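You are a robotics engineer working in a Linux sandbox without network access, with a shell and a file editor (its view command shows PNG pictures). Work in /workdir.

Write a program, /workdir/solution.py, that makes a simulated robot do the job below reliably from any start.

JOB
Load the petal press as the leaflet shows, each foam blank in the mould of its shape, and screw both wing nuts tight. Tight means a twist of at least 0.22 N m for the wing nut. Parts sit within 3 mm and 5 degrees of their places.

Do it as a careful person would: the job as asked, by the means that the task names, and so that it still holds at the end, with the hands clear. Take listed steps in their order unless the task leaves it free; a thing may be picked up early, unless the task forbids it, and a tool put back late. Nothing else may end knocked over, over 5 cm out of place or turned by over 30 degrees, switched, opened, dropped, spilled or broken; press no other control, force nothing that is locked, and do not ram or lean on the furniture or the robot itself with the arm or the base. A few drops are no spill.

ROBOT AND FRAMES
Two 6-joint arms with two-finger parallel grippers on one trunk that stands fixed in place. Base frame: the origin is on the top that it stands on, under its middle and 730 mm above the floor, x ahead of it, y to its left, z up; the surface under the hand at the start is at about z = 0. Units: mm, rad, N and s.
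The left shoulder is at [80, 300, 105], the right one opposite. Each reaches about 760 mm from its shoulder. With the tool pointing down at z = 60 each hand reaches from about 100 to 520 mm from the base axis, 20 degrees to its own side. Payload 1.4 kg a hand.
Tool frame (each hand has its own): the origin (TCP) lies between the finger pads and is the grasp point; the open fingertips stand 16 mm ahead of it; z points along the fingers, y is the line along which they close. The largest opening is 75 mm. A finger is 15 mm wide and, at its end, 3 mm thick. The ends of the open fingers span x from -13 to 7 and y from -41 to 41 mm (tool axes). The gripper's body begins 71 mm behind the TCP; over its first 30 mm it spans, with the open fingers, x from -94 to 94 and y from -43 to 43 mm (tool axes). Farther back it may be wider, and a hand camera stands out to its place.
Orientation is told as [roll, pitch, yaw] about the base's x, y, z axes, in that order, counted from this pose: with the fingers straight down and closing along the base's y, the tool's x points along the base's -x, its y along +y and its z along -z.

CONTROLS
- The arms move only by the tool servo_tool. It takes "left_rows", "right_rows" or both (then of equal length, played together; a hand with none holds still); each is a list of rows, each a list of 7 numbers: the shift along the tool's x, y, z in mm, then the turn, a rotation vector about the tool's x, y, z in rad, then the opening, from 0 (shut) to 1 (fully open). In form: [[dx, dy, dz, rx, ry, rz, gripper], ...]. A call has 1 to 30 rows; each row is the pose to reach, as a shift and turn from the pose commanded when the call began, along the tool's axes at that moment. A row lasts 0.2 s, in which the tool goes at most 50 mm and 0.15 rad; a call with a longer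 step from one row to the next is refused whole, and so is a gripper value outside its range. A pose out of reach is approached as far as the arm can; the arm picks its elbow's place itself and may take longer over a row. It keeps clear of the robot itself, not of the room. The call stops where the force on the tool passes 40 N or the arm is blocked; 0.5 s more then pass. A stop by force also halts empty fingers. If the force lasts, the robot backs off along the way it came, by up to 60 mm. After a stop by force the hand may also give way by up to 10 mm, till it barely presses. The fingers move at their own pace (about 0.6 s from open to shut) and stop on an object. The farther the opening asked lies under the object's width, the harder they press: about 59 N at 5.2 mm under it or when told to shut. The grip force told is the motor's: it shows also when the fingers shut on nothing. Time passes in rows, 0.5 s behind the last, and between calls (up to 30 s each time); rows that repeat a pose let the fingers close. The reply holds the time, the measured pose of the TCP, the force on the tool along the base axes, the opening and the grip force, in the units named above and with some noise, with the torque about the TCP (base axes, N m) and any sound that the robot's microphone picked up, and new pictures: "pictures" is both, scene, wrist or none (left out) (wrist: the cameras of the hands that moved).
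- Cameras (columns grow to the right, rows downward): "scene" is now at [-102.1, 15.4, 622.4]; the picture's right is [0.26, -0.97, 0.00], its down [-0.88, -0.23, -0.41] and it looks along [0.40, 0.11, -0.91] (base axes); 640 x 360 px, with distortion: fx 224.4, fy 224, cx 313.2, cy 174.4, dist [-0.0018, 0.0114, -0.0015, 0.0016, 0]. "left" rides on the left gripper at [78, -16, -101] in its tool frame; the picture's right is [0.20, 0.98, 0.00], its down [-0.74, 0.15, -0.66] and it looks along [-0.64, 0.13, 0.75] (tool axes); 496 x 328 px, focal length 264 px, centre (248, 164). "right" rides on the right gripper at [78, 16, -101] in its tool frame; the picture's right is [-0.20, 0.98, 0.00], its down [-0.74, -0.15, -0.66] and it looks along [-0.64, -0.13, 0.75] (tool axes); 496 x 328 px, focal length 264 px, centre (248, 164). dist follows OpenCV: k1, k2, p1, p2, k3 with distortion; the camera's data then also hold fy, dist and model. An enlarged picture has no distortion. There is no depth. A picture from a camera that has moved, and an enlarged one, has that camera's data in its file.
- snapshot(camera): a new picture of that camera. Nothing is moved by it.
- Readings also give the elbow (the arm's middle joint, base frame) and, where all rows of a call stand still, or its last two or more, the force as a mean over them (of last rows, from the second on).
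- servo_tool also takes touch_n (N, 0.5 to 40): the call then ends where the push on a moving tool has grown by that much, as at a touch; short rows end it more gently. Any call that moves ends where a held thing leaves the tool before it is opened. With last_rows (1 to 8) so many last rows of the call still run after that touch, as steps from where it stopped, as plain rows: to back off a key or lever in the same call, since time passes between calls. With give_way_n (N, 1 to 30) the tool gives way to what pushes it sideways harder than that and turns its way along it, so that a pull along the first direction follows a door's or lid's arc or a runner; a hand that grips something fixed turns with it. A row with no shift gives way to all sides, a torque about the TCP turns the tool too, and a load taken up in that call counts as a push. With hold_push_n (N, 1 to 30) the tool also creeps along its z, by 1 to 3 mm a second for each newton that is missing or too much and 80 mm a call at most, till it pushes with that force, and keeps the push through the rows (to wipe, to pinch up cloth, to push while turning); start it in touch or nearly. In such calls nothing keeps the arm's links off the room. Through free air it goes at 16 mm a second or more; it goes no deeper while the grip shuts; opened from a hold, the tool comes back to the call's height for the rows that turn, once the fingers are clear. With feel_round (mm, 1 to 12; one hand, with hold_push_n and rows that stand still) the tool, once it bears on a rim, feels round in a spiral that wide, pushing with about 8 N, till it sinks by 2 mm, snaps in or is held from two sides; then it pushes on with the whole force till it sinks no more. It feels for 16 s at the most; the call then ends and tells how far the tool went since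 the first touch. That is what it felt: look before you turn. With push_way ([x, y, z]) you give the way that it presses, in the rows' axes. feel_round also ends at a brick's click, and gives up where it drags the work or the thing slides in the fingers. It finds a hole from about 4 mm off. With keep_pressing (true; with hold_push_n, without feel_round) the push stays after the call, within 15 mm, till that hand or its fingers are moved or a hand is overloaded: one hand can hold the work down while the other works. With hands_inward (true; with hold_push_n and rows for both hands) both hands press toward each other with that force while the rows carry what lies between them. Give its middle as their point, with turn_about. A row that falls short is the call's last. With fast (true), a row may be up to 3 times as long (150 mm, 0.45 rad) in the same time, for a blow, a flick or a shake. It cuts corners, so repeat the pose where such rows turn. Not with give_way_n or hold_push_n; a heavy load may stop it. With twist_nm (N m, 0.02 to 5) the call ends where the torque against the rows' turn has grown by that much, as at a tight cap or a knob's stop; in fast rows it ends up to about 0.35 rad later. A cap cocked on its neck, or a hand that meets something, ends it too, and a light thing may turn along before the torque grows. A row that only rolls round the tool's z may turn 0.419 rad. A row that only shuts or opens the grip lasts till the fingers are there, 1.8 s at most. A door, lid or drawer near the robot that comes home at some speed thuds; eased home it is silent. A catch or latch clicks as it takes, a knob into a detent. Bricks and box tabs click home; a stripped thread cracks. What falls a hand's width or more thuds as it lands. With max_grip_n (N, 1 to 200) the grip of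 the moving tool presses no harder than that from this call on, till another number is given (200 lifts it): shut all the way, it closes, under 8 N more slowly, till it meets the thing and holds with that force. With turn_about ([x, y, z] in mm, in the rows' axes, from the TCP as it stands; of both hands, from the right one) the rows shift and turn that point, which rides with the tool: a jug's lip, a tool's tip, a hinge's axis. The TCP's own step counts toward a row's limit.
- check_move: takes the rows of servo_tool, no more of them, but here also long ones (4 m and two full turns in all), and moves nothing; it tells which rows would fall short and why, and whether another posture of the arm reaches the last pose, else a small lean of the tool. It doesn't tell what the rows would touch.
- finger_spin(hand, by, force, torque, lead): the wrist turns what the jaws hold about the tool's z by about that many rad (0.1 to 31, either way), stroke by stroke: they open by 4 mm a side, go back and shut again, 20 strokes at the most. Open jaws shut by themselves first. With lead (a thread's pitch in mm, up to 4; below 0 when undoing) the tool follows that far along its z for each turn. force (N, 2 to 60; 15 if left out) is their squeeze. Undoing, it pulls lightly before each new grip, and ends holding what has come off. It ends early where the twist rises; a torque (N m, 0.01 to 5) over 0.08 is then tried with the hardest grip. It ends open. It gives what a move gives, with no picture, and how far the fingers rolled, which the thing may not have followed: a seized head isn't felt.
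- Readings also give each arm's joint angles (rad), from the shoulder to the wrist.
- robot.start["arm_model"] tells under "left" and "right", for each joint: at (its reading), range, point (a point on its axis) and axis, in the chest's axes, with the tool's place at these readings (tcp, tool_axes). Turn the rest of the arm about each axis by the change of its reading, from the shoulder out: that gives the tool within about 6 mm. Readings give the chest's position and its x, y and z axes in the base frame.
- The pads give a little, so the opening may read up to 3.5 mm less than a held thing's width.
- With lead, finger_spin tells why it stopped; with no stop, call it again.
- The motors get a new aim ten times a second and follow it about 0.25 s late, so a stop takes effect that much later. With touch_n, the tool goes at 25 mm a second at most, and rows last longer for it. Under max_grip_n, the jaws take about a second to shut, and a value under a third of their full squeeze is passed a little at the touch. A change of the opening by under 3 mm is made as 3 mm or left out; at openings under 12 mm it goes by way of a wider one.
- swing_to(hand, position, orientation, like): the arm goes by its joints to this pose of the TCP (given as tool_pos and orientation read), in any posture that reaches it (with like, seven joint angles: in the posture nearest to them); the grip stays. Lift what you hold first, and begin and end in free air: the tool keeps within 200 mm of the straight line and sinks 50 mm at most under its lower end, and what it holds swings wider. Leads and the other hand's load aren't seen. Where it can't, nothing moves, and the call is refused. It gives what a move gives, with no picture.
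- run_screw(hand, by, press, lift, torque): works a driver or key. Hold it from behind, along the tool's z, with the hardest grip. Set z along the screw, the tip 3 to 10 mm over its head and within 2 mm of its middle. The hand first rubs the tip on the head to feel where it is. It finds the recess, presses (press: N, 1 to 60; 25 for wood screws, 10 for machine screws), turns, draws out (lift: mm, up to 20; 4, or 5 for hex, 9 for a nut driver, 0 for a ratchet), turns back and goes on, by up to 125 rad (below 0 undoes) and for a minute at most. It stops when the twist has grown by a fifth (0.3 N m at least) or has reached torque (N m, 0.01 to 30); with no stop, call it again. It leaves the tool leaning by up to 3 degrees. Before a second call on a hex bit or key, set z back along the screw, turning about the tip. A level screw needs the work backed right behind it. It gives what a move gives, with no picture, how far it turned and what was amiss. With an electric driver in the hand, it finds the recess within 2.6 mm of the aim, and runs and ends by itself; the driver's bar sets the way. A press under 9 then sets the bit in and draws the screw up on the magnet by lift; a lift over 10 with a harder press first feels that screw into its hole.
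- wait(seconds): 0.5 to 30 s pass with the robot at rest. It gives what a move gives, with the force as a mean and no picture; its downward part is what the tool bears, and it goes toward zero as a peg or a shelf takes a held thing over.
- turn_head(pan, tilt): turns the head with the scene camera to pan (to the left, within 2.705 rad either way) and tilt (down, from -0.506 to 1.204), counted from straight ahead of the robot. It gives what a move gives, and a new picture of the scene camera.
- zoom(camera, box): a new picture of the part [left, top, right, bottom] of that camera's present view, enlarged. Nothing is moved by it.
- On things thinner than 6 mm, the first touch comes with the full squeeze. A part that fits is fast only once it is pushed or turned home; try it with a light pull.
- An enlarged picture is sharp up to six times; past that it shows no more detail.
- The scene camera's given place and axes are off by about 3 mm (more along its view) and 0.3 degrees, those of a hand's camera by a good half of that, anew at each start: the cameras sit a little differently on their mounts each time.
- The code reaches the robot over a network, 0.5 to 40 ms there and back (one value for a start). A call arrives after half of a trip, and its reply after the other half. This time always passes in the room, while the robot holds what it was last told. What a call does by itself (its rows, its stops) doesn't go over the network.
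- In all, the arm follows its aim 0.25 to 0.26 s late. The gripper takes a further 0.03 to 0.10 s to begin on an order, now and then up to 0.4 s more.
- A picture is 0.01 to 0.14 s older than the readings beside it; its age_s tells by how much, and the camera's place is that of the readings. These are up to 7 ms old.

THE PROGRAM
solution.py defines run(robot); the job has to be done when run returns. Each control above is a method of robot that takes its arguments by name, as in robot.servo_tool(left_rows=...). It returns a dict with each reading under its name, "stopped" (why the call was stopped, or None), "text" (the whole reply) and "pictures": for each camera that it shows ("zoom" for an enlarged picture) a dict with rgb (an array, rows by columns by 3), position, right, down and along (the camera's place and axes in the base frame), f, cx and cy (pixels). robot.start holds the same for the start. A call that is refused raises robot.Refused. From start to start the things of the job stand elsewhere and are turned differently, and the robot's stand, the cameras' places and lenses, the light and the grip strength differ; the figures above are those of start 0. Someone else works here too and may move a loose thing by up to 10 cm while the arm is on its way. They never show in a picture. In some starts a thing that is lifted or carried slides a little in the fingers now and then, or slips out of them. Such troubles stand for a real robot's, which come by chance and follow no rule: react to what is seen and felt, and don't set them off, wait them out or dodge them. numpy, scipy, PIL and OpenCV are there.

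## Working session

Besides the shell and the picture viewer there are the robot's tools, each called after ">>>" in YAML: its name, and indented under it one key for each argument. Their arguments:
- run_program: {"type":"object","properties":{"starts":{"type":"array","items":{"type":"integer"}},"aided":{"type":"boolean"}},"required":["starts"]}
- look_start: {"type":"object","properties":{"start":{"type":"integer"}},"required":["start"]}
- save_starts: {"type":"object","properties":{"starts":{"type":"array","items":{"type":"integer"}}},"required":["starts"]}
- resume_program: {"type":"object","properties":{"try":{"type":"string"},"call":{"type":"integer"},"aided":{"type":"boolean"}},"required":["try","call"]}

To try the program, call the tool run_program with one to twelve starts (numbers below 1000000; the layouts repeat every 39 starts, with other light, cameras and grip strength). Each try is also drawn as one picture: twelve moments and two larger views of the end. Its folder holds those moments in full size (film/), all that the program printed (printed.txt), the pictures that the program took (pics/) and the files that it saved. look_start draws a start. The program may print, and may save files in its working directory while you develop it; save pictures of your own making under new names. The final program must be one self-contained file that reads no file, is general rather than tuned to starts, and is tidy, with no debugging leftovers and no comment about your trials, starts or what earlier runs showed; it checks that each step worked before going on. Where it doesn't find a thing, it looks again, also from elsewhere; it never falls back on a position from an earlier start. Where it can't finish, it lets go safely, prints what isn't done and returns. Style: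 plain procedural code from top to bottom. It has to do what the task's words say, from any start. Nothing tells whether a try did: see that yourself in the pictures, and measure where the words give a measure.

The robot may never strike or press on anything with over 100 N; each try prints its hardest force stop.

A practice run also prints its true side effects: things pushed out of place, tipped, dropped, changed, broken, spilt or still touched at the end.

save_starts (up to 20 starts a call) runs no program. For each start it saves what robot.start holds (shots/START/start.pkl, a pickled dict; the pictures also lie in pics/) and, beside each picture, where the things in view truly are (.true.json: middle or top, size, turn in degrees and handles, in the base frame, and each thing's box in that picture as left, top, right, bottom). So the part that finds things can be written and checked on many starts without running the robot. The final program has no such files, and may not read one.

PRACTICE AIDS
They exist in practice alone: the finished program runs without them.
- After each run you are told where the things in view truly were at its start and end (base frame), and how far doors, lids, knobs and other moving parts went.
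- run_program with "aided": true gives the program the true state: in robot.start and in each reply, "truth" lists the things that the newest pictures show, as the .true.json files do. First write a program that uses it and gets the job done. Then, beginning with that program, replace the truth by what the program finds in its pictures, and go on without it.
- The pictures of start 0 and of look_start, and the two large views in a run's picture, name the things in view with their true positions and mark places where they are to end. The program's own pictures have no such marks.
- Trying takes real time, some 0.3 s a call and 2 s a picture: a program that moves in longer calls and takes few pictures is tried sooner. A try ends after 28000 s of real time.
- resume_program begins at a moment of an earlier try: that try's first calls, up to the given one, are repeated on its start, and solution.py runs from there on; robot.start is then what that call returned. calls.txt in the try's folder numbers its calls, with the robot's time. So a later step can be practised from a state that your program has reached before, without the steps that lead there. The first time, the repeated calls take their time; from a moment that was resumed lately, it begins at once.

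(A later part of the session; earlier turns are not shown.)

```bash
cd /workdir && cat src/5_motion.py src/6_survey.py
```

```text
# ---------------------------------------------------------------- moving the arms

FRICTION = np.array([0.42, 1.15, 1.15, 0.92, 0.62, 0.6]) * DEG  # how far each joint trails its aim, to begin with
JOINT_SCATTER = np.array([0.18, 0.3, 0.3, 0.12, 0.08, 0.1]) * DEG  # how far a small step of each may miss
ROW_MM, ROW_RAD = 47.0, 0.14


def start_arms():
    S.arms, S.pedestals, S.mishaps = {}, {}, []
    S.fixtures = [(MAST, pose())] + [(PILLAR, pose(foot)) for foot in ARM_FOOT.values()]
    for hand in HANDS:
        T = read_pose(S.robot.start, hand)
        S.arms[hand] = SimpleNamespace(q=backward(hand, T), aim=backward(hand, T), grip=1.0, opening=FULL_OPENING,
                                       lag={-1: -FRICTION, 1: FRICTION.copy()}, boost=np.full(6, 0.25 * DEG),
                                       slack=np.zeros(6), holding=0.0)


def take_reply(reply):
    S.reply = reply
    for hand in HANDS:
        note_joints(hand, backward(hand, read_pose(reply, hand)))
        S.arms[hand].opening = float(np.clip(reply[hand + "_width"], 0, FULL_OPENING))
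    return reply


def check_load(hand, stopped):
    """A thing that has left the fingers is forgotten, to be looked for anew."""
    name = carried(hand)
    if name and (S.arms[hand].opening < 0.6 * S.arms[hand].holding or "left the" in (stopped or "")):
        del S.things[name]
        set_grip(hand, open_width(name), 3, max_grip_n=200)
        raise Setback(f"the {name} has slipped out of the fingers")


def rows_needed(hand, a, b, speed=1.0):
    poses = [forward(hand, a + (b - a) * s) for s in np.linspace(0, 1, 5)]
    steps = np.array([between(A, B) for A, B in zip(poses, poses[1:])])
    return max(1, int(np.ceil(4 * max(norm(steps[:, :3]).max() / ROW_MM, norm(steps[:, 3:]).max() / ROW_RAD) / speed)))


def joint_line(hand, a, b, speed=1.0):
    count = rows_needed(hand, a, b, speed)
    return [a + (b - a) * (k + 1) / count for k in range(count)]


def regain_aim(hand):
    """After a stop the robot's aim isn't known; aiming at the present pose makes it known again."""
    S.arms[hand].aim = S.arms[hand].q
    try:
        take_reply(S.robot.swing_to(hand=hand, position=[float(v) for v in S.reply[hand + "_tool_pos"]],
                                    orientation=[float(v) for v in S.reply[hand + "_orientation"]]))
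    except S.robot.Refused:
        pass


def send(hand, aims, **options):
    """Plays these joint aims, one to a row where the steps allow it. False if the call was stopped."""
    arm, aims = S.arms[hand], list(np.clip(aims, JOINT_LOW + 0.002, JOINT_HIGH - 0.002))
    while aims:
        rows = [row for a, b in zip([arm.aim] + aims, aims) for row in joint_line(hand, a, b)]
        rows, aims, origin = rows[:20], rows[20:], forward(hand, arm.aim)
        steps = [[*between(origin, forward(hand, row)).tolist(), arm.grip] for row in rows]
        reply = take_reply(S.robot.servo_tool(**{hand + "_rows": steps}, **options))
        arm.aim = rows[-1]
        if "out of reach" in reply["text"]:
            print("   SHORT", reply["text"].split("\n")[0][:200], arm.q / DEG)  #D
            S.mishaps.append((hand, tool_pose(hand)))
        if reply["stopped"] or "out of reach" in reply["text"]:
            print("   STOPPED", reply["stopped"])  #D
            regain_aim(hand)
        check_load(hand, reply["stopped"])
        if reply["stopped"]:
            return False
    return True


def drive(hand, path, hold=2, learn=True, **options):
    """Takes the joints along a path of readings. Each aim leads by what friction will hold the joint back."""
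    arm = S.arms[hand]
    q, way, run_up, aims = arm.q, np.zeros(6), np.zeros(6), []
    for goal in path:
        change = np.where(np.abs(goal - q) > 0.06 * DEG, goal - q, 0)
        run_up = np.where(change * way < 0, 0, run_up) + np.abs(change)
        way, q = np.where(change != 0, np.sign(change), way), q + change
        aims.append(q + np.select([way < 0, way > 0], [arm.lag[-1], arm.lag[1]], (arm.lag[-1] + arm.lag[1]) / 2))
    if not send(hand, aims + aims[-1:] * hold, **options):
        return False
    if learn and hold >= 2:
        free = (aims[-1] > JOINT_LOW) & (aims[-1] < JOINT_HIGH) & (run_up > 0.5 * DEG)
        miss = np.clip(q - arm.q, -0.6 * DEG, 0.6 * DEG) * free
        for side in (-1, 1):
            lag = arm.lag[side] + miss * np.where(way == side, 0.7, -0.2)
            arm.lag[side] = np.clip(lag, side * FRICTION - 0.9 * DEG, side * FRICTION + 0.9 * DEG)
    return True


def set_grip(hand, opening, rows=2, **options):
    S.arms[hand].grip = float(np.clip(opening / FULL_OPENING, 0, 1))
    return send(hand, [S.arms[hand].aim] * rows, **options)


def pulse(hand, change):
    """Shifts joints by fractions of a degree: a short push beyond their friction, then an aim at rest."""
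    arm = S.arms[hand]
    start, way = arm.q, np.sign(change)
    middle = start + (arm.lag[-1] + arm.lag[1]) / 2
    push = np.abs(change) / 0.6 + (arm.lag[1] - arm.lag[-1]) / 2 + arm.boost
    done = send(hand, [middle + way * push] + [middle + change] * 2)
    arm.boost = np.clip(arm.boost + 0.6 * way * (start + change - arm.q), -0.3 * DEG, 1.2 * DEG)
    return done


def align(hand, goal, point, tolerance, tries=14):
    """Brings the tool to its goal within a tolerance at a point that it carries, along the base's axes.
    Each try moves only the joints that promise the least error. Gives what is left, in tolerances."""
    arm = S.arms[hand]

    def error(q):
        T = tool_at(hand, q)
        turned = Rotation.from_matrix(T[:3, :3] @ goal[:3, :3].T).as_rotvec()
        return np.r_[apply(T, point) - apply(goal, point), turned] / tolerance

    for attempt in range(tries):
        e = error(arm.q)
        if norm(e) < 1:
            break
        if attempt == 7:
            regain_aim(hand)
        J = np.transpose([(error(arm.q + 1e-5 * d) - e) / 1e-5 for d in np.eye(6)])
        options = []
        for chosen in list(product((0, 1), repeat=6))[1:]:
            change = -np.linalg.lstsq(J * chosen, e, rcond=None)[0] * chosen
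            scatter = np.minimum(JOINT_SCATTER + 0.2 * np.abs(change), 0.35 * DEG) * chosen
            beyond = np.maximum(1.5 * DEG - joint_room(arm.q + change), 0) / DEG
            options.append((norm(e + J @ change) ** 2 + 0.5 * (norm(J.T) ** 2) @ scatter ** 2 + 20 * beyond, change))
        change = min(options, key=lambda option: option[0])[1]
        before = arm.q  #D
        if not (pulse(hand, change) if np.abs(change).max() < 0.7 * DEG else drive(hand, [arm.q + change])):
            break
        print("     try", fmt(e * tolerance), change / DEG, (arm.q - before) / DEG, arm.boost / DEG)  #D
    print("   align", attempt, fmt(error(arm.q) * tolerance))  #D
    return norm(error(arm.q))


def straight(hand, goal, step=12.0, **options):
    """Moves the tool along a straight line, step mm to a row."""
    start = tool_pose(hand)
    d = between(start, goal)
    count = max(1, int(np.ceil(max(norm(d[:3]) / step, norm(d[3:]) / 0.1))))
    path = [joints_for(hand, nudge(start, d * (k + 1) / count)) for k in range(count)]
    return drive(hand, [np.clip(q, JOINT_LOW, JOINT_HIGH) for q in path], **options)


def sink(hand, depth):
    """Lowers the tool by the shoulder alone, so that the other joints keep their places."""
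    q = S.arms[hand].q
    rate = (forward(hand, q + (0, 1e-4, 0, 0, 0, 0)) - forward(hand, q))[2, 3] / 1e-4
    return drive(hand, [q - np.array([0, depth / rate, 0, 0, 0, 0]) * k / 3 for k in (1, 2, 3)], learn=False)


def sinking_drift(hand, point, depth):
    """How far a point of the tool moves sideways while the shoulder lowers it."""
    here, there = (apply(forward(hand, S.arms[hand].q + (0, d, 0, 0, 0, 0)), point) for d in (0, 1e-4))
    return (there - here) * (1, 1, 0) * depth / (here - there)[2]


# ---------------------------------------------------------------- keeping clear

PARKED = np.array([0, -0.65, 1.5, 0.1, 0, 0])  # leaning back, out of the head camera's view
MAST_FOOT = shape([prism(oval(58, 58, corners=8), 0, 25, 15)])
MAST = shape([prism(oval(42, 42, corners=8), 0, 600, 30)] + MAST_FOOT.solids)
WRIST = shape([prism(oval(42, 42, corners=8), -42, 42, 30)])
PILLAR = shape([prism(oval(66, 66, corners=12), 0, 200, 20), box((-36, 34), (-100, 100), (0, 8), 15)])
LEAFLET = shape([solid([(x, y, z) for x, z in ((15, 0), (280, 0), (280, 275), (210, 275)) for y in (-225, 225)], 15)])


def placed(body, T):
    points = apply(T, body.corners)
    return SimpleNamespace(body=body, T=T, low=points.min(axis=0), high=points.max(axis=0))


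def limbs(hand, q, opening):
    """A hand and its arm at these joint readings: their shapes, each with its pose."""
    return [(hand_shape(hand, round(opening)), tool_at(hand, q)), (arm_shape(hand, q), pose())]


def obstacles(hand=None, ignored=None):
    """What there is to keep clear of. For a hand, that takes in the other one if it is holding something out."""
    found = [(SHAPES[name], thing_pose(name)) for name, thing in S.things.items() if name != ignored and thing.holder not in HANDS]
    found += [pedestal for name, pedestal in S.pedestals.items() if name != ignored]
    other = other_hand(hand)
    if hand and carried(other):
        found += limbs(other, S.arms[other].q, S.arms[other].opening)
        found += [(SHAPES[name], thing_pose(name)) for name in {carried(other)} - {ignored}]
    return [placed(*item) for item in found + S.fixtures]


def room(body, T, world):
    """The distance of a shape from the nearest obstacle, 30 mm at the most."""
    it = placed(body, T)
    return min([30.0] + [gap(body, T, o.body, o.T) for o in world if np.maximum(o.low - it.high, it.low - o.high).max() < 30])


def carried(hand):
    return next((name for name, thing in S.things.items() if thing.holder == hand), None)


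def clearance(hand, q, world):
    """The distance of the hand, its wrist and its load from the obstacles and the table."""
    T, name = tool_at(hand, q), carried(hand)
    bodies = [(hand_shape(hand, round(S.arms[hand].opening)), T)] + ([(SHAPES[name], T @ held_pose(name))] if name else [])
    bodies += [(WRIST, pose(point)) for point in arm_points(hand, q)[2:]]
    return min(min(room(body, B, world), apply(B, body.corners)[:, 2].min() - 6) for body, B in bodies)


def leaning_joints(hand, T, most=90):
    """The joints for a tool pose, with the tool leaning outward as far as is needed to reach it."""
    outward = np.arctan2(*(T[:3, 3] - ARM_FOOT[hand])[1::-1])
    for lean in np.arange(0, most + 1, 4) * DEG:
        q = joints_for(hand, pose(T[:3, 3], lean * np.array([np.sin(outward), -np.cos(outward), 0])) @ frame((0, 0, 0), *T[:3, :3].T))
        if joint_room(q) > 2 * DEG:
            return q
    return None


def park(hand):
    if np.abs(S.arms[hand].q - PARKED).max() > 0.1:
        travel(hand, PARKED, hold=1)


def waypoints(hand, q, world):
    """Postures by which to leave or reach this one: above it, behind it and at random round it."""
    T, random = tool_at(hand, q), np.random.default_rng(0)
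    poses = [shift(z=rise) @ T for rise in (25, 60, 110, 170, 230, 300)] + [T @ shift(z=-back) for back in (40, 90)]
    poses += [pose(step) @ T @ turn(*lean) for step, lean in zip(random.normal((0, 0, 90), 55, (14, 3)), random.normal(0, 0.2, (14, 3)))]
    found = [leaning_joints(hand, each) for each in poses if each[2, 3] < 420]
    return [each for each in found if each is not None and clearance(hand, each, world) > 4]


def route(hand, goal):
    """The rows of the shortest way to these joint readings that keeps clear of everything, or as clear as can be."""
    world, stops = obstacles(hand), [S.arms[hand].q, goal]
    ends = [(forward(hand, q)[:3, 3], clearance(hand, q, world)) for q in stops]

    def check(a, b):
        """The least clearance on a leg, and its price for what it lacks; near the ends less is asked."""
        line, k, least, lack = joint_line(hand, a, b, 0.1), 0, 30, 0
        while k < len(line) and lack < 100:
            have, place = clearance(hand, line[k], world), forward(hand, line[k])[:3, 3]
            wanted = min(28, *(clear + 0.2 * norm(place - end) for end, clear in ends)) - 3
            least, lack = min(least, have), max(lack, wanted - have + 10 * max(min(wanted, 5) - have, 0))
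            k += max(1, int(have / 6))
        return least, 0.2 * lack

    checked = dict.fromkeys([(0, 1), (1, 0)], check(*stops))
    if checked[0, 1][1] > 0:
        stops += waypoints(hand, stops[0], world) + waypoints(hand, goal, world) + [HOME - (0, 0.4, 0, 0.5, 0, 0)]
    cost = 0.2 + norm((np.array(stops)[:, None] - stops) * (1.5, 1.5, 1.5, 1, 1, 0.7))
    cost[0, 1] = cost[1, 0] = cost[0, 1] + checked[0, 1][1]
    while True:
        following, legs = dijkstra(cost, indices=1, return_predecessors=True)[1], []
        while not legs or legs[-1][1] != 1:
            here = legs[-1][1] if legs else 0
            legs.append((here, following[here]))
        fresh = [leg for leg in legs if leg not in checked]
        if not fresh:
            break
        for a, b in fresh:
            checked[a, b] = checked[b, a] = check(stops[a], stops[b])
            cost[a, b] = cost[b, a] = cost[a, b] + checked[a, b][1]
        if len(checked) > 1000:
            cost += [[0 if (a, b) in checked else 1000 for a in range(len(cost))] for b in range(len(cost))]
    print(f"   travel {hand} legs={len(legs)} checks={len(checked) // 2} margin={-max(checked[leg][1] for leg in legs) / 0.2:.0f} least {min(checked[leg][0] for leg in legs):.0f} ends {ends[0][1]:.0f} {ends[1][1]:.0f}")  #D
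    return [q for a, b in legs for q in joint_line(hand, stops[a], stops[b], np.interp(checked[a, b][0], (8, 24), (0.35, 0.9))) + [stops[b]]]


def travel(hand, goal, hold=2):
    if goal is not PARKED and not carried(other_hand(hand)):
        park(other_hand(hand))
    if not drive(hand, route(hand, goal)[:-1], hold):
        raise Setback(f"the {hand} arm was stopped on its way")


# ---------------------------------------------------------------- surveying the table

CELL = 2.0  # mm to a pixel of the map, a picture of the table as from straight above
GRID = np.stack(np.meshgrid(np.arange(-90, 660, CELL), np.arange(-630, 780, CELL), [15.0]), axis=-1)[:, :, 0]
COLOURS = {  # log red and log blue over green, and log brightness, against the table's grey; then how far they vary
    "table": ((0, 0, -0.1), (0.06, 0.06, 0.35)), "wood": ((0.2, -0.37, -0.2), (0.08, 0.12, 0.4)),
    "base": ((-0.06, 0.07, -0.9), (0.12, 0.12, 0.25)), "washer": ((0.05, -0.07, -0.7), (0.11, 0.14, 0.3)),
    "nut": ((0.22, -1.0, -0.9), (0.12, 0.25, 0.8)), "blue": ((-0.57, 0.46, -0.55), (0.2, 0.15, 0.5)),
    "orange": ((0.46, -0.85, -0.5), (0.11, 0.25, 0.5)), "teal": ((-0.86, 0.02, -0.45), (0.3, 0.12, 0.5)),
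    "leaf": ((-1.2, -0.75, -1.0), (0.4, 0.25, 0.5)), "lily": ((-0.02, 0.02, 0.35), (0.08, 0.08, 0.27)),
    "tulip": ((2.2, 0.56, -1.1), (0.7, 0.5, 0.5))}
RESTING = {"base": (0, spread(40, 40, 0.2, 0.05, 0.05, 3)), "plate": (4, spread(40, 40, 3, 4, 2.5, 3)),
           "blank": (12, spread(40, 40, 4, 1, 1, 5)), "washer": (12, spread(40, 40, 4, 1, 1, 1)),
           "nut": (3, spread(40, 40, 3, 5, 5, 8))}  # the height at which things lie, and the doubt about a new find
SWUNG_IN = np.array([0.6, 0.45, 0.85, 0.3, 0, 0])  # the right arm reaching inward, to show the table behind it


def covered(view, bodies):
    """The pixels of a picture that these shapes cover, each given with its pose in the base frame."""
    mask, back = np.zeros(view.size[::-1], np.uint8), inv(eye_pose(view))
    for body, T in bodies:
        for points in (apply(back @ T, part.corners) for part in body.solids):
            if points[:, 2].max() > 20:
                cv2.fillConvexPoly(mask, cv2.convexHull(project(view, np.maximum(points, (-9e9, -9e9, 20))).astype(np.int32)), 1)
    return mask


def tones(rgb):
    logs = np.log(rgb + 4)
    return np.stack([logs[..., 0] - logs[..., 1], logs[..., 2] - logs[..., 1], logs.mean(axis=-1)], axis=-1)


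def likeness(shades, colour):
    middle, scatter = COLOURS[colour]
    return np.exp(-(((np.maximum(shades, (-1.3, -1.0, -1.3)) - middle) / scatter) ** 2).sum(axis=-1) / 2).astype(np.float32)


def table_map(views):
    """The map of these pictures in tones against the table's grey, which is the commonest pale colour."""
    colours, seen = np.zeros(GRID.shape, np.float32), np.zeros(GRID.shape[:2], bool)
    for view in views:
        bodies = [(MAST_FOOT, pose())] + [(SHAPES[name], thing_pose(name)) for name in S.things if S.things[name].holder]
        for hand in HANDS:
            opening = round(S.arms[hand].opening)
            bodies += [(finger_shape(opening), tool_pose(hand))] if hand == view.camera else [
                (hand_shape(hand, opening), tool_pose(hand)), (arm_shape(hand, S.arms[hand].q), pose())]
        points = apply(inv(eye_pose(view)), GRID)
        pixels = project(view, points)
        fresh = in_picture(view, pixels, 1) & (points[..., 2] > 0) & ~seen & (sample(covered(view, bodies), pixels) == 0)
        colours[fresh] = sample(blurred(view, 0.6), pixels)[fresh]
        seen |= fresh
    shades = tones(colours)
    some = shades[seen & (norm(GRID[..., :2] - (250, 100)) < 480)]
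    some = some[::1 + len(some) // 1500]
    alike = norm((some[:, None] - some) / (0.05, 0.05, 0.25)) < 1
    grey = np.median(some[alike[(alike.sum(axis=1) * np.exp(-(norm(some[:, :2]) / 0.35) ** 2)).argmax()]], axis=0)
    return SimpleNamespace(shades=shades - grey, seen=seen, grey=grey)


def at_points(image, points):
    """The values of a map at these points of the base frame."""
    return sample(image.astype(np.float32), (points[..., :2] - GRID[0, 0, :2]) / CELL + 0.5)


def footprint(name, yaw, margin=0.0):
    """A thing's outline on the map, filled and grown by a margin."""
    body = SHAPES[name].solids[0]
    span = np.arange(-(size := int(norm(body.corners[:, :2]).max() / CELL) + 10), size + 1) * CELL
    points = np.stack(np.meshgrid(span, span, [1.0]), axis=-1).reshape(-1, 3)
    sides = body.planes[np.abs(body.planes[:, 2]) < 0.5]
    inside = (apply(turn(z=-yaw), points) @ sides[:, :3].T + sides[:, 3]).max(axis=1) < margin
    return inside.reshape(len(span), -1).astype(np.float32)


def mean_under(image, mask):
    return cv2.filter2D(image, -1, mask / mask.sum(), borderType=cv2.BORDER_CONSTANT)


def candidates(chart, name):
    """Poses on the map with a patch of a thing's colour and outline, each with its score, the best first.
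    The bar has the colour of the boards and is told by its two holes."""
    kind, seen = kind_of(name), chart.seen.astype(np.float32)
    like = likeness(chart.shades, "wood" if name == "bar" else name.split()[0]) * seen
    ground = np.maximum(likeness(chart.shades, "wood"), likeness(chart.shades, "table")) * seen
    light = cv2.GaussianBlur(chart.shades[..., 2], (0, 0), 0.8)
    around = np.min([at_points(light, GRID[..., :2] + step) for step in oval(9, 9, corners=8)], axis=0)
    holes = cv2.dilate(np.clip((around - light) / 0.5, 0, 1), np.ones((4, 4)))
    inner, outer = (8, 17) if kind == "nut" else (0, 3)
    yaws, scores = np.arange(0, 180, 180 if kind in ("nut", "washer") else 6) * DEG, []
    for yaw in yaws:
        inside, ring = footprint(name, yaw, inner), footprint(name, yaw, outer + 7) - footprint(name, yaw, outer)
        shown = mean_under(seen, inside)
        score = mean_under(like, inside) / (shown + 0.01)
        if name == "bar":
            score *= np.minimum(*(at_points(holes, GRID + side * STUD_X * turn(z=yaw)[:3, 0]) for side in (-1, 1)))
        else:
            score -= mean_under(like, ring)
        if kind in ("nut", "washer"):
            score *= (2.3 if kind == "nut" else 1.4) * np.minimum(1, 1.5 * mean_under(ground, ring))
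        scores.append(score * (shown > 0.7) * (np.abs(GRID[..., 0] - 280) < 320))
    best, found = np.max(scores, axis=0), []
    while len(found) < 6 and best.max() > 0.45:
        cell = np.unravel_index(best.argmax(), best.shape)
        found.append((pose(GRID[cell], (0, 0, yaws[np.argmax([score[cell] for score in scores])])), best[cell]))
        print(f"   candidate {name} {best.max():.2f} {GRID[cell][:2]} {heading(found[-1][0]) / DEG:.0f}")  #D
        best[norm(GRID - GRID[cell]) < max(0.8 * SHAPES[name].radius, 20)] = 0
    return found


def has_veins(view, T):
    """Whether the plate whose top is at T bears a cover's fine white lines."""
    points = apply(inv(eye_pose(view)) @ T, np.stack(np.meshgrid(np.arange(-45, 46), np.arange(-20, 21), [0]), axis=-1)[:, :, 0])
    colours = sample(blurred(view, 0.5), project(view, points))
    ground = np.median(colours, axis=(0, 1))
    lines = cv2.morphologyEx(colours[..., ground.argmin()] / ground.max(), cv2.MORPH_TOPHAT, np.ones((9, 9)))
    print(f"   veins {np.percentile(lines, 96):.2f}")  #D
    return np.percentile(lines, 96) > 0.24


def nut_pose(view, chart, T):
    """The pose in which a nut best covers the brass in the picture near T."""
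    body, back = SHAPES["nut 1"], inv(eye_pose(view))
    brass = likeness(tones(blurred(view, 0.7)) - chart.grey, "nut") > 0.3
    brass &= covered(view, [(shape([prism(oval(27, 27), -12, 5)]), T)]) > 0
    best = (0, T)
    for yaw, (tilt, roll) in product(np.arange(0, 360, 12) * DEG, ((0, 0), (90, 0), (90, 19), (90, -19), (123, 0))):
        rest = turn(z=yaw) @ turn(y=tilt * DEG) @ turn(z=roll * DEG)
        N = shift(*T[:2, 3], RESTING["nut"][0] - apply(rest, body.corners)[:, 2].min()) @ rest
        if brass.any() and (mask := covered(view, [(body, N)])).any():
            off = (np.argwhere(brass).mean(axis=0) - np.argwhere(mask).mean(axis=0))[::-1] / view.f * (back @ N)[2, 3]
            slant = (back[:2, :2] - np.outer((back @ N)[:2, 3], back[2, :2]) / (back @ N)[2, 3])
            N = shift(*np.linalg.solve(slant, off)) @ N
            mask = covered(view, [(body, N)]) > 0
            best = max(best, ((mask & brass).sum() / (mask | brass).sum(), N), key=lambda option: option[0])
    print(f"   nut overlap {best[0]:.2f}")  #D
    return best[1]


def recognise(chart, camera, name):
    """Tries the map's candidates for a thing in a close picture each, until its model fits."""
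    kind = kind_of(name)
    for T, score in candidates(chart, name):
        if any(outside(SHAPES[other], apply(inv(thing_pose(other)), [T[:3, 3]]))[0] < 10 for other in S.things if kind_of(other) == kind):
            continue
        view = zoom(camera, apply(T, 1.4 * SHAPES[name].points * (1, 1, 0.8)), 6 if camera == "scene" else 2.2)
        if view is None or name.endswith(("mould", "cover")) and has_veins(view, T) != name.endswith("cover"):
            continue
        height, sigma = RESTING[kind]
        T = nut_pose(view, chart, T) if kind == "nut" else shift(z=height - T[2, 3]) @ T
        set_thing(name, T, sigma)
        spotted = (inv(eye_pose(view)) @ T)[:3, 3]
        insist(lambda x: (inv(eye_pose(view, x)) @ thing_pose(name, x))[:3, 3] - spotted, (3, 3, 40), name, camera)
        if observe(view, name, np.clip(1.15 - score, 0.45, 0.65)):
            return True
        del S.things[name]
    return False


def head_map():
    """The map as the head camera sees it, from nine enlarged pictures."""
    size = S.lenses["scene"].size
    boxes = [[int(v) for v in np.r_[size * corner, size * corner + 0.36 * size]] for corner in product((0, 0.32, 0.64), repeat=2)]
    return table_map([as_view("scene", S.robot.zoom(camera="scene", box=part)["pictures"]["zoom"]) for part in boxes])


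def maps_from_everywhere():
    """Maps by the head with the arms in different places, then by the hands, each with its camera."""
    for hand in HANDS:
        park(hand)
    yield head_map(), "scene"
    for hand, side in zip(HANDS, (1, -1)):
        travel(hand, SWUNG_IN * (-side, 1, 1, 1, 1, 1))
        yield head_map(), "scene"
    for (x, y), (hand, side) in product(((200, 430), (400, 150), (430, 480), (160, 70)), zip(HANDS, (1, -1))):
        for q in viewpoints(hand, np.array([x, y * side, 0.0]), 330)[:1]:
            travel(hand, q, hold=3)
            yield table_map([snapshot(hand)]), hand


def find(*names):
    """Finds these things anew, looking from more and more places. False if one stays missing."""
    for name in names:
        S.things.pop(name, None)
    for chart, camera in maps_from_everywhere() if names else ():
        for name in names:
            if name not in S.things:
                recognise(chart, camera, name)
        if all(name in S.things for name in names):
            return True
    return not names


def note_surroundings(chart):
    """Takes from a map where the leaflet leans, and where the table (0) and the boards (their height) are bare."""
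    wood, table = (likeness(chart.shades, colour) > 0.25 for colour in ("wood", "table"))
    slope = norm(np.stack(np.gradient(chart.shades[..., 2]), axis=-1))
    printed = np.float32(np.minimum(slope / 0.06, 1) * (norm(chart.shades[..., :2]) < 0.25) * chart.seen)
    strip = cv2.blur(printed, (20, 210))
    score = (np.roll(strip, -10, axis=1) - np.roll(strip, 10, axis=1)) * (np.abs(GRID[..., 0] - 535) < 75)
    S.fixtures.append((LEAFLET, pose(GRID[np.unravel_index(score.argmax(), score.shape)] * (1, 1, 0))))
    print("   leaflet", S.fixtures[-1][1][:3, 3])  #D
    S.ground = np.where(chart.seen & (wood | table), wood * BOARD_H, np.nan)
    for name in S.things:
        near = outside(SHAPES[name], apply(inv(thing_pose(name)), GRID.reshape(-1, 3))) < 6
        S.ground[near.reshape(S.ground.shape)] = np.nan
        if kind_of(name) in ("blank", "washer"):
            insist(lambda x: thing_pose(name, x)[2:3, 3] - PEDESTAL_H, (0.5,), name)
            outline = 0.6 * SHAPES[name].solids[0].corners[:, :2]
            S.pedestals[name] = (shape([prism(outline, -PEDESTAL_H, 0, 6)]), thing_pose(name))
```

```bash
cd /workdir && cat src/7_handling.py
```

```text
# ---------------------------------------------------------------- looking with the hands

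def look(hand, *names):
    """Takes a picture with a hand's camera and fits these things in it. True if the first one is there."""
    view = snapshot(hand)
    return [observe(view, name) for name in names][0]


def look_closely(hand, name, *others):
    """As look, in an enlarged picture round the first thing."""
    view = zoom(hand, apply(thing_pose(name), SHAPES[name].points), 2.2)
    return [observe(view, each) for each in (name, *others)][0]


def viewpoints(hand, target, distance):
    """The postures in which a hand's camera has the target in front of it, clear of the fingers."""
    world, found = obstacles(hand), []
    outward = np.arctan2(*(target - ARM_FOOT[hand])[1::-1])
    ahead = apply(MOUNT[hand], np.array([0, -0.22, 0.975]) * distance)
    for roll, lean, side in product((0, -40, 40, -80, 80), (0, -30, -15, 15, 30, 45), (0, -20, 20)):
        T = pose(target, (0, 0, outward)) @ turn(y=-lean * DEG) @ turn(x=side * DEG) @ turn(z=roll * DEG) @ DOWN @ pose(-ahead)
        q = joints_for(hand, T)
        steep = (target - apply(T, MOUNT[hand][:3, 3]))[2] < -0.6 * distance
        if steep and joint_room(q) > 4 * DEG and clearance(hand, q, world) > 28:
            found.append(q)
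    return found


def calibrate(hand, name, count):
    """Learns an arm's errors by looking at a thing from postures that differ as much as they can."""
    centre = apply(thing_pose(name), SHAPES[name].points.mean(axis=0) * 0.6)
    postures = [q for distance in (230, 290) for q in viewpoints(hand, centre, distance)]
    used, seen = [], 0
    while postures and seen < count and len(used) < 2 * count:
        if used:
            postures.sort(key=lambda q: min(norm((q - u) * (2, 2, 2, 1, 2, 1)) for u in used))
        else:
            postures.sort(key=lambda q: abs(q[5]) + abs(q[4]) + abs(q[1:4].sum() - 2.8), reverse=True)
        used.append(postures.pop())
        travel(hand, used[-1], hold=3)
        view = snapshot(hand)
        if len(used) <= 2:
            observe(view, "fingers")
        seen += observe(view, name, 0.62)
    return seen > 0


# ---------------------------------------------------------------- choosing grasps

def tool_on(along, depth, lean):
    """The tool with its fingertips at (along, 0, depth), its camera toward +x and leaning down by so many degrees."""
    return shift(along, 0, depth + 6 * abs(np.sin(lean * DEG))) @ turn(y=lean * DEG) @ turn(x=np.pi) @ shift(z=-FINGERTIP)


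@lru_cache(maxsize=None)
def grasps(kind):
    """The tool's poses on a thing, each with its cost. They close across its y, or on the ends of a nut's hub."""
    if kind == "plate":
        return [(tool_on(x, 1.5, lean), abs(x - 40) / 25 + abs(lean) / 15)
                for x, lean in product(range(-70, 71, 10), (0, 12, -12, 24, -24, 35))]
    if kind == "nut":
        by_wings = [(shift(z=15.5) @ turn(y=lean * DEG) @ turn(x=np.pi) @ shift(z=7.5 - FINGERTIP), abs(lean) / 20)
                    for lean in (0, 12, -12, 24, -24, 35, -35)]
        by_hub = [(shift(z=6.5) @ turn(z=lean * DEG) @ turn(y=(tilt - 90) * DEG) @ turn(z=side * np.pi / 2)
                   @ shift(z=4.5 - FINGERTIP), abs(lean) / 12 + abs(tilt) / 4)
                  for lean, tilt, side in product((0, 12, -12, 24, -24), (0, 10, -10), (1, -1))]
        return by_wings + by_hub
    return [(tool_on(0, -3 - 6 * abs(np.sin(lean * DEG)) * (kind == "washer"), lean), abs(lean) / 10)
            for lean in (0, 8, -8, 12, 16, -16, 19, 22, -22, 28, 35, -35)]


def holds(hand, name, grasp):
    """Whether the fingers have stopped at the width that this grasp should give."""
    if abs(grasp[2, 1]) > 0.7:
        return HUB_H - 2 < S.arms[hand].opening < HUB_H + 6
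    return (0.6 if name in BLANKS else 0.85) * grip_width(name) < S.arms[hand].opening < grip_width(name) + 4


def same_poses(name, T):
    """The poses in which a thing looks as it does at T."""
    count = 12 if kind_of(name) == "washer" else 2
    return [T @ turn(z=2 * np.pi * k / count) for k in range(count)]


def strain(hand, poses, opening, world, leeway=0.0):
    """How poorly the tool fits at these poses: 0 with room to spare, infinite if not at all."""
    spare, clear, body = np.inf, np.inf, hand_shape(hand, opening)
    for T in poses:
        spare = min(spare, joint_room(joints_for(hand, T)) / DEG + leeway)
        clear = min(clear, (apply(T, body.corners)[:, 2] + np.where(body.corners[:, 2] > -50, 12, -BOARD_H)).min() + leeway)
        if spare < 1.5 or clear < 3:
            return np.inf
    clear = min(clear, *(room(body, T, world) + leeway for T in poses))
    mishaps = sum(each == hand and norm(between(poses[0], T) * (1, 1, 1, 100, 100, 100)) < 14 for each, T in S.mishaps)
    return np.inf if clear < 2.5 else 10 * np.exp(-(spare - 1.5) / 2.5) + 10 * np.exp(-(clear - 2.5) / 2.5) + 2 * mishaps


def easiest(hand, name, T, grasp, rises, world, leeway=0.0):
    """The least strain of a grasp on a thing at T and at these heights above, and the same pose that gives it."""
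    return min(((strain(hand, [shift(z=rise) @ same @ grasp for rise in rises], open_width(name), world, leeway), same)
                for same in same_poses(name, T)), key=lambda option: option[0])


def present_way(name):
    """The way in which a thing is held, at the cost of the grasp that is most like it."""
    grasp = inv(held_pose(name))
    cost = min(grasps(kind_of(name)), key=lambda option: norm(between(grasp, option[0]) * (1, 1, 1, 60, 60, 60)))[1]
    return SimpleNamespace(hand=S.things[name].holder, grasp=grasp, cost=cost)


def ways_at(name, poses, rises, only=None):
    """The hands and grasps that can hold a thing at one of these poses, cheapest first."""
    found, world = [], obstacles(ignored=name)
    options = [(only.hand, (only.grasp, only.cost))] if only else product(HANDS, grasps(kind_of(name)))
    for hand, (grasp, cost) in options:
        effort, same = min((easiest(hand, name, T, grasp, rises, world, 1.5 * bool(only)) for T in poses), key=lambda option: option[0])
        found.append(SimpleNamespace(hand=hand, grasp=grasp, pose=same, cost=cost + effort))
    return sorted([way for way in found if np.isfinite(way.cost)], key=lambda way: way.cost)


def best_way(name, T, ways, world):
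    """Of these ways, the cheapest one that can also hold the thing at T: its whole cost, the way and the same pose."""
    best = (np.inf, None, None)
    for way in ways:
        if way.cost < best[0]:
            effort, same = easiest(way.hand, name, T, way.grasp, (0, 20), world)
            best = min(best, (way.cost + effort, way, same), key=lambda option: option[0])
    return best


def free_places(name, world):
    """Poses at which a thing can be laid down between the arms, each with its price, cheapest first."""
    spread_out = SHAPES[name].points[::3] * (1.1, 1.25, 0)
    found, random = [], np.random.default_rng(0)
    for x, y, yaw in random.uniform((80, -220, 0), (340, 260, 2 * np.pi), (900, 3)):
        T = pose((x, y, 0), (0, 0, yaw))
        heights = at_points(S.ground, apply(T, spread_out)[None])
        if np.isnan(heights).mean() > 0.15:
            continue
        uneven = np.nanmax(heights) - np.nanmin(heights) > 1
        T = shift(z=np.nanmax(heights)) @ T
        clear = room(SHAPES[name], T, world)
        if clear > 10 and (kind_of(name) == "plate" or not uneven):
            found.append((T, 3 * uneven + 10 * np.isnan(heights).mean() + (30 - clear) / 8))
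    return sorted(found, key=lambda place: place[1])


def best_relay(name, takes, ways, world):
    """Where one of the takes can lay a thing down so that one of the ways can take it up:
    the whole cost, that take and the pose."""
    best, takes = (np.inf, None, None), [way for way in takes if way.grasp[2, 2] < -0.5]
    for count, (T, price) in enumerate(free_places(name, world) if takes else ()):
        if best[0] < takes[0].cost + ways[0].cost + 1.5 + count / 15:
            break
        onward = best_way(name, T, ways[:30], world)[0]
        if price + onward + takes[0].cost < best[0]:
            cost, way, same = best_way(name, T, takes[:30], world)
            best = min(best, (price + onward + cost, way, same), key=lambda option: option[0])
    return best


def best_meeting(name, giver, ways, world):
    """The pose in the air at which the other hand can best take a thing over: the cost, its grasp and that pose."""
    taker, best, random = other_hand(giver.hand), (np.inf, None, None), np.random.default_rng(0)
    for way in sorted(ways, key=lambda each: each.cost + 10 * (each.hand != taker))[:4]:
        for x, y, z, yaw, lean in random.uniform((220, -120, 170, -np.pi, -1.3), (400, 120, 280, np.pi, 1.3), (500, 5)):
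            tool = pose((x, y, z), (0, 0, yaw)) @ turn(y=lean) @ DOWN
            for T in same_poses(name, tool @ inv(way.grasp)):
                held = T @ giver.grasp
                cost = way.cost + abs(lean) + z / 100 + strain(giver.hand, [held, held @ shift(z=-50)], open_width(name), world)
                if cost < best[0]:
                    around = world + [placed(*part) for part in limbs(giver.hand, joints_for(giver.hand, held), 20)]
                    cost += strain(taker, [shift(z=rise) @ tool for rise in (0, 24, 60)], open_width(name), around)
                    best = min(best, (cost, way.grasp, T), key=lambda option: option[0])
    return best


# ---------------------------------------------------------------- taking and putting

GRIP_FORCE = {"plate": 200, "blank": 4, "washer": 15, "nut": 30}


def turn_anchor(name, D):
    """Renames a thing's axes by a turn D that leaves its shape the same."""
    F = np.eye(len(S.x))
    F[np.ix_(S.slot[name], S.slot[name])] = block_diag(D[:3, :3].T, D[:3, :3].T)
    S.things[name].anchor = S.things[name].anchor @ D
    S.x, S.P = F @ S.x, F @ S.P @ F.T


def approach(hand, T, height, *asides):
    """Goes above a tool pose, or as near to that as the arm gets, shifted by one of the asides to have it in view."""
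    world = obstacles(hand)
    for rise, aside in product((height, 0.6 * height, 0.3 * height), (*asides, (0, 0, 0))):
        q = leaning_joints(hand, shift(z=rise) @ T @ pose(aside), 25)
        if q is not None and clearance(hand, q, world) > 6:
            return travel(hand, q)
    return travel(hand, np.clip(joints_for(hand, shift(z=0.5 * height) @ T), JOINT_LOW, JOINT_HIGH))


def rise(hand, height, step=15):
    q = leaning_joints(hand, shift(z=height) @ tool_pose(hand), 20)
    straight(hand, shift(z=height) @ tool_pose(hand) if q is None else tool_at(hand, q), step)


def sight(hand, name):
    """Measures a thing where it lies. If it isn't there, it is forgotten, unless this picture shows where it is."""
    if observe(snapshot(hand), name, 0.45 if kind_of(name) == "nut" else 0.55) is False and not carried(other_hand(hand)):
        del S.things[name]
        recognise(table_map([snapshot(hand)]), hand, name)
        raise Setback(f"the {name} isn't where it was")


def look_at_load(hand, name):
    """Measures how a thing sits in the fingers, where it may have slid."""
    for doubt in (spread(0.4, 0.1, 0.4, 0.3, 0.7, 0.3), spread(8, 1, 4, 2, 12, 4)):
        loosen(name, doubt)
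        if look(hand, name):
            return True
    return False


def take(hand, name, grasp):
    """Measures a thing where it lies or where the other hand holds it out, grips it and gets it free."""
    arm, giver, T = S.arms[hand], S.things[name].holder, thing_pose(name)
    turn_anchor(name, inv(T) @ easiest(hand, name, T, grasp, (0, 20), obstacles(hand, name))[1])
    arm.grip = open_width(name) / FULL_OPENING
    approach(hand, thing_pose(name) @ grasp, 70, (25, 0, 0))
    sight(hand, name)
    if np.isinf(strain(hand, [thing_pose(name) @ grasp], open_width(name), obstacles(hand, name), 1.5)):
        raise Setback(f"the {name} needs another grasp")
    for height, step in ((24, 25), (3, 9)):
        straight(hand, shift(z=height) @ thing_pose(name) @ grasp, step)
        sight(hand, name)
    align(hand, thing_pose(name) @ grasp, (0, 0, FINGERTIP), spread(1.3, 1.3, 1.2, 2, 2, 2), 6)
    set_grip(hand, 0, 3, max_grip_n=GRIP_FORCE[kind_of(name)])
    print(f"   gripped {name}: {arm.opening:.1f} of {grip_width(name):.1f}, {S.reply[hand + '_gripper_force']} N")  #D
    if not holds(hand, name, grasp):
        S.mishaps.append((hand, tool_pose(hand)))
        set_grip(hand, open_width(name), 3, max_grip_n=200)
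        rise(hand, 40)
        loosen(name, spread(5, 5, 2, 3, 3, 8))
        raise Setback(f"the fingers have missed the {name}")
    attach(name, hand)
    arm.holding = arm.opening
    loosen(name, spread(1.5, 3, 1.5, 2, 2, 3))
    insist(lambda x: (held_pose(name, x) @ grasp)[1, [3, 0, 2]], np.array([0.4, DEG, 1.5 * DEG]) * (3 if kind_of(name) == "nut" else 1), name)
    if giver in HANDS:
        set_grip(giver, S.arms[giver].opening + 16, 3, max_grip_n=200)
        straight(giver, tool_pose(giver) @ shift(z=-50), 10)
        park(giver)
    else:
        rise(hand, 25, 8)
    look_at_load(hand, name)
    print("   held", fmt(between(inv(grasp), held_pose(name))))  #D


def hand_over(name, ways):
    """Holds a thing out to the other hand, which takes it in one of these ways."""
    giver = present_way(name)
    cost, grasp, T = best_meeting(name, giver, ways, obstacles(ignored=name))
    print("   meeting", cost, T is not None and (T[:3, 3], T[:3, 2], fmt(between(turn(x=np.pi), grasp))))  #D
    if np.isinf(cost):
        raise Setback(f"the {name} can't be handed over")
    travel(giver.hand, joints_for(giver.hand, T @ giver.grasp))
    look_at_load(giver.hand, name)
    take(other_hand(giver.hand), name, grasp)


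def release(hand, name, sigma, holder=None):
    """Opens the fingers; the thing may shift by sigma as it comes to rest."""
    attach(name, holder)
    set_grip(hand, open_width(name), 3, max_grip_n=200)
    loosen(name, sigma)


def put_down(hand, name, T):
    approach(hand, T @ inv(held_pose(name)), 35)
    look_at_load(hand, name)
    straight(hand, shift(z=4) @ T @ inv(held_pose(name)), 10)
    straight(hand, shift(z=-2) @ T @ inv(held_pose(name)), 3, learn=False)
    release(hand, name, spread(2, 2, 2, 4, 2, 3))
    rise(hand, 45)
    sight(hand, name)


def hook_poses(hand, name):
    """The poses in which the shut fingers stand behind a thing's nearer end, and have drawn it toward the arm."""
    T, points, world = thing_pose(name), SHAPES[name].points, obstacles(hand, name)
    end = min(apply(T, np.outer((-0.6, 0.6), (points[:, 0].max(), 0, 0))), key=lambda p: norm(p - ARM_FOOT[hand]))
    line = pose(ARM_FOOT[hand], (0, 0, np.arctan2(*(end - ARM_FOOT[hand])[1::-1])))
    out, aside, up = apply(inv(line) @ T, points).T
    behind = (out > out[np.abs(aside) < 10].max() - 15) & (np.abs(aside) < 10)
    tip = line @ shift(out[behind].max() + 14, 0, 0.65 * up[behind].min() + 0.35 * up[behind].max() - 1.5)
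    options = []
    for lean, roll in product(range(10, 46, 5), (90, -90)):
        hooked = tip @ turn(y=-lean * DEG) @ DOWN @ turn(z=roll * DEG) @ shift(z=-FINGERTIP)
        poses = [shift(z=20) @ hooked, hooked, pose(-55 * line[:3, 0]) @ hooked]
        options.append((strain(hand, poses[:2], 0, world) + strain(hand, poses[2:], 0, []) + lean / 10, poses))
    cost, poses = min(options, key=lambda option: option[0])
    if np.isinf(cost):
        raise Setback(f"the {name} is out of reach")
    return poses


def draw_nearer(name):
    hand = min(HANDS, key=lambda each: norm(thing_pose(name)[:3, 3] - ARM_FOOT[each]))
    S.arms[hand].grip = 0.0
    approach(hand, hook_poses(hand, name)[0], 15)
    sight(hand, name)
    for T in hook_poses(hand, name):
        straight(hand, T, 7, learn=False)
    rise(hand, 35)
    if not find(name):
        raise Setback(f"the {name} isn't to be found")


def fetch(name, seats, rises):
    """Takes a thing up so that it can be held at one of the seats, if need be after laying it down elsewhere or
    handing it over. Gives the hand and that seat."""
    ways = ways_at(name, seats, rises)
    for _ in range(8 if ways else 0):
        world, held = obstacles(ignored=name), S.things[name].holder in HANDS
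        if held:
            takes = [present_way(name)]
            way = next(iter(ways_at(name, seats, rises, takes[0])), None)
            cost = way.cost if way else np.inf
        else:
            cost, way, _ = best_way(name, thing_pose(name), ways, world)
            takes = ways_at(name, [thing_pose(name)], (0, 20))
        detour, first, place = best_relay(name, takes if cost > 9 + ways[0].cost else [], ways, world)
        print(f"   plan {name}: {len(ways)} ways from {ways[0].cost:.1f}, direct {cost:.1f}, relay {detour:.1f}")  #D
        if not takes:
            draw_nearer(name)
        elif not held:
            if np.isinf(min(cost, detour)):
                way = min(takes, key=lambda each: each.cost + 6 * (each.hand == ways[0].hand))
            elif detour + 5 < cost:
                way = first
            print("   way", way.hand, fmt(between(turn(x=np.pi), way.grasp)))  #D
            take(way.hand, name, way.grasp)
        elif np.isinf(min(cost, detour)):
            hand_over(name, ways)
        elif detour + 5 < cost:
            print("   relay", place[:3, 3], heading(place) / DEG)  #D
            put_down(first.hand, name, place)
        else:
            return way.hand, way.pose
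    raise Setback(f"the {name} is out of reach")
```

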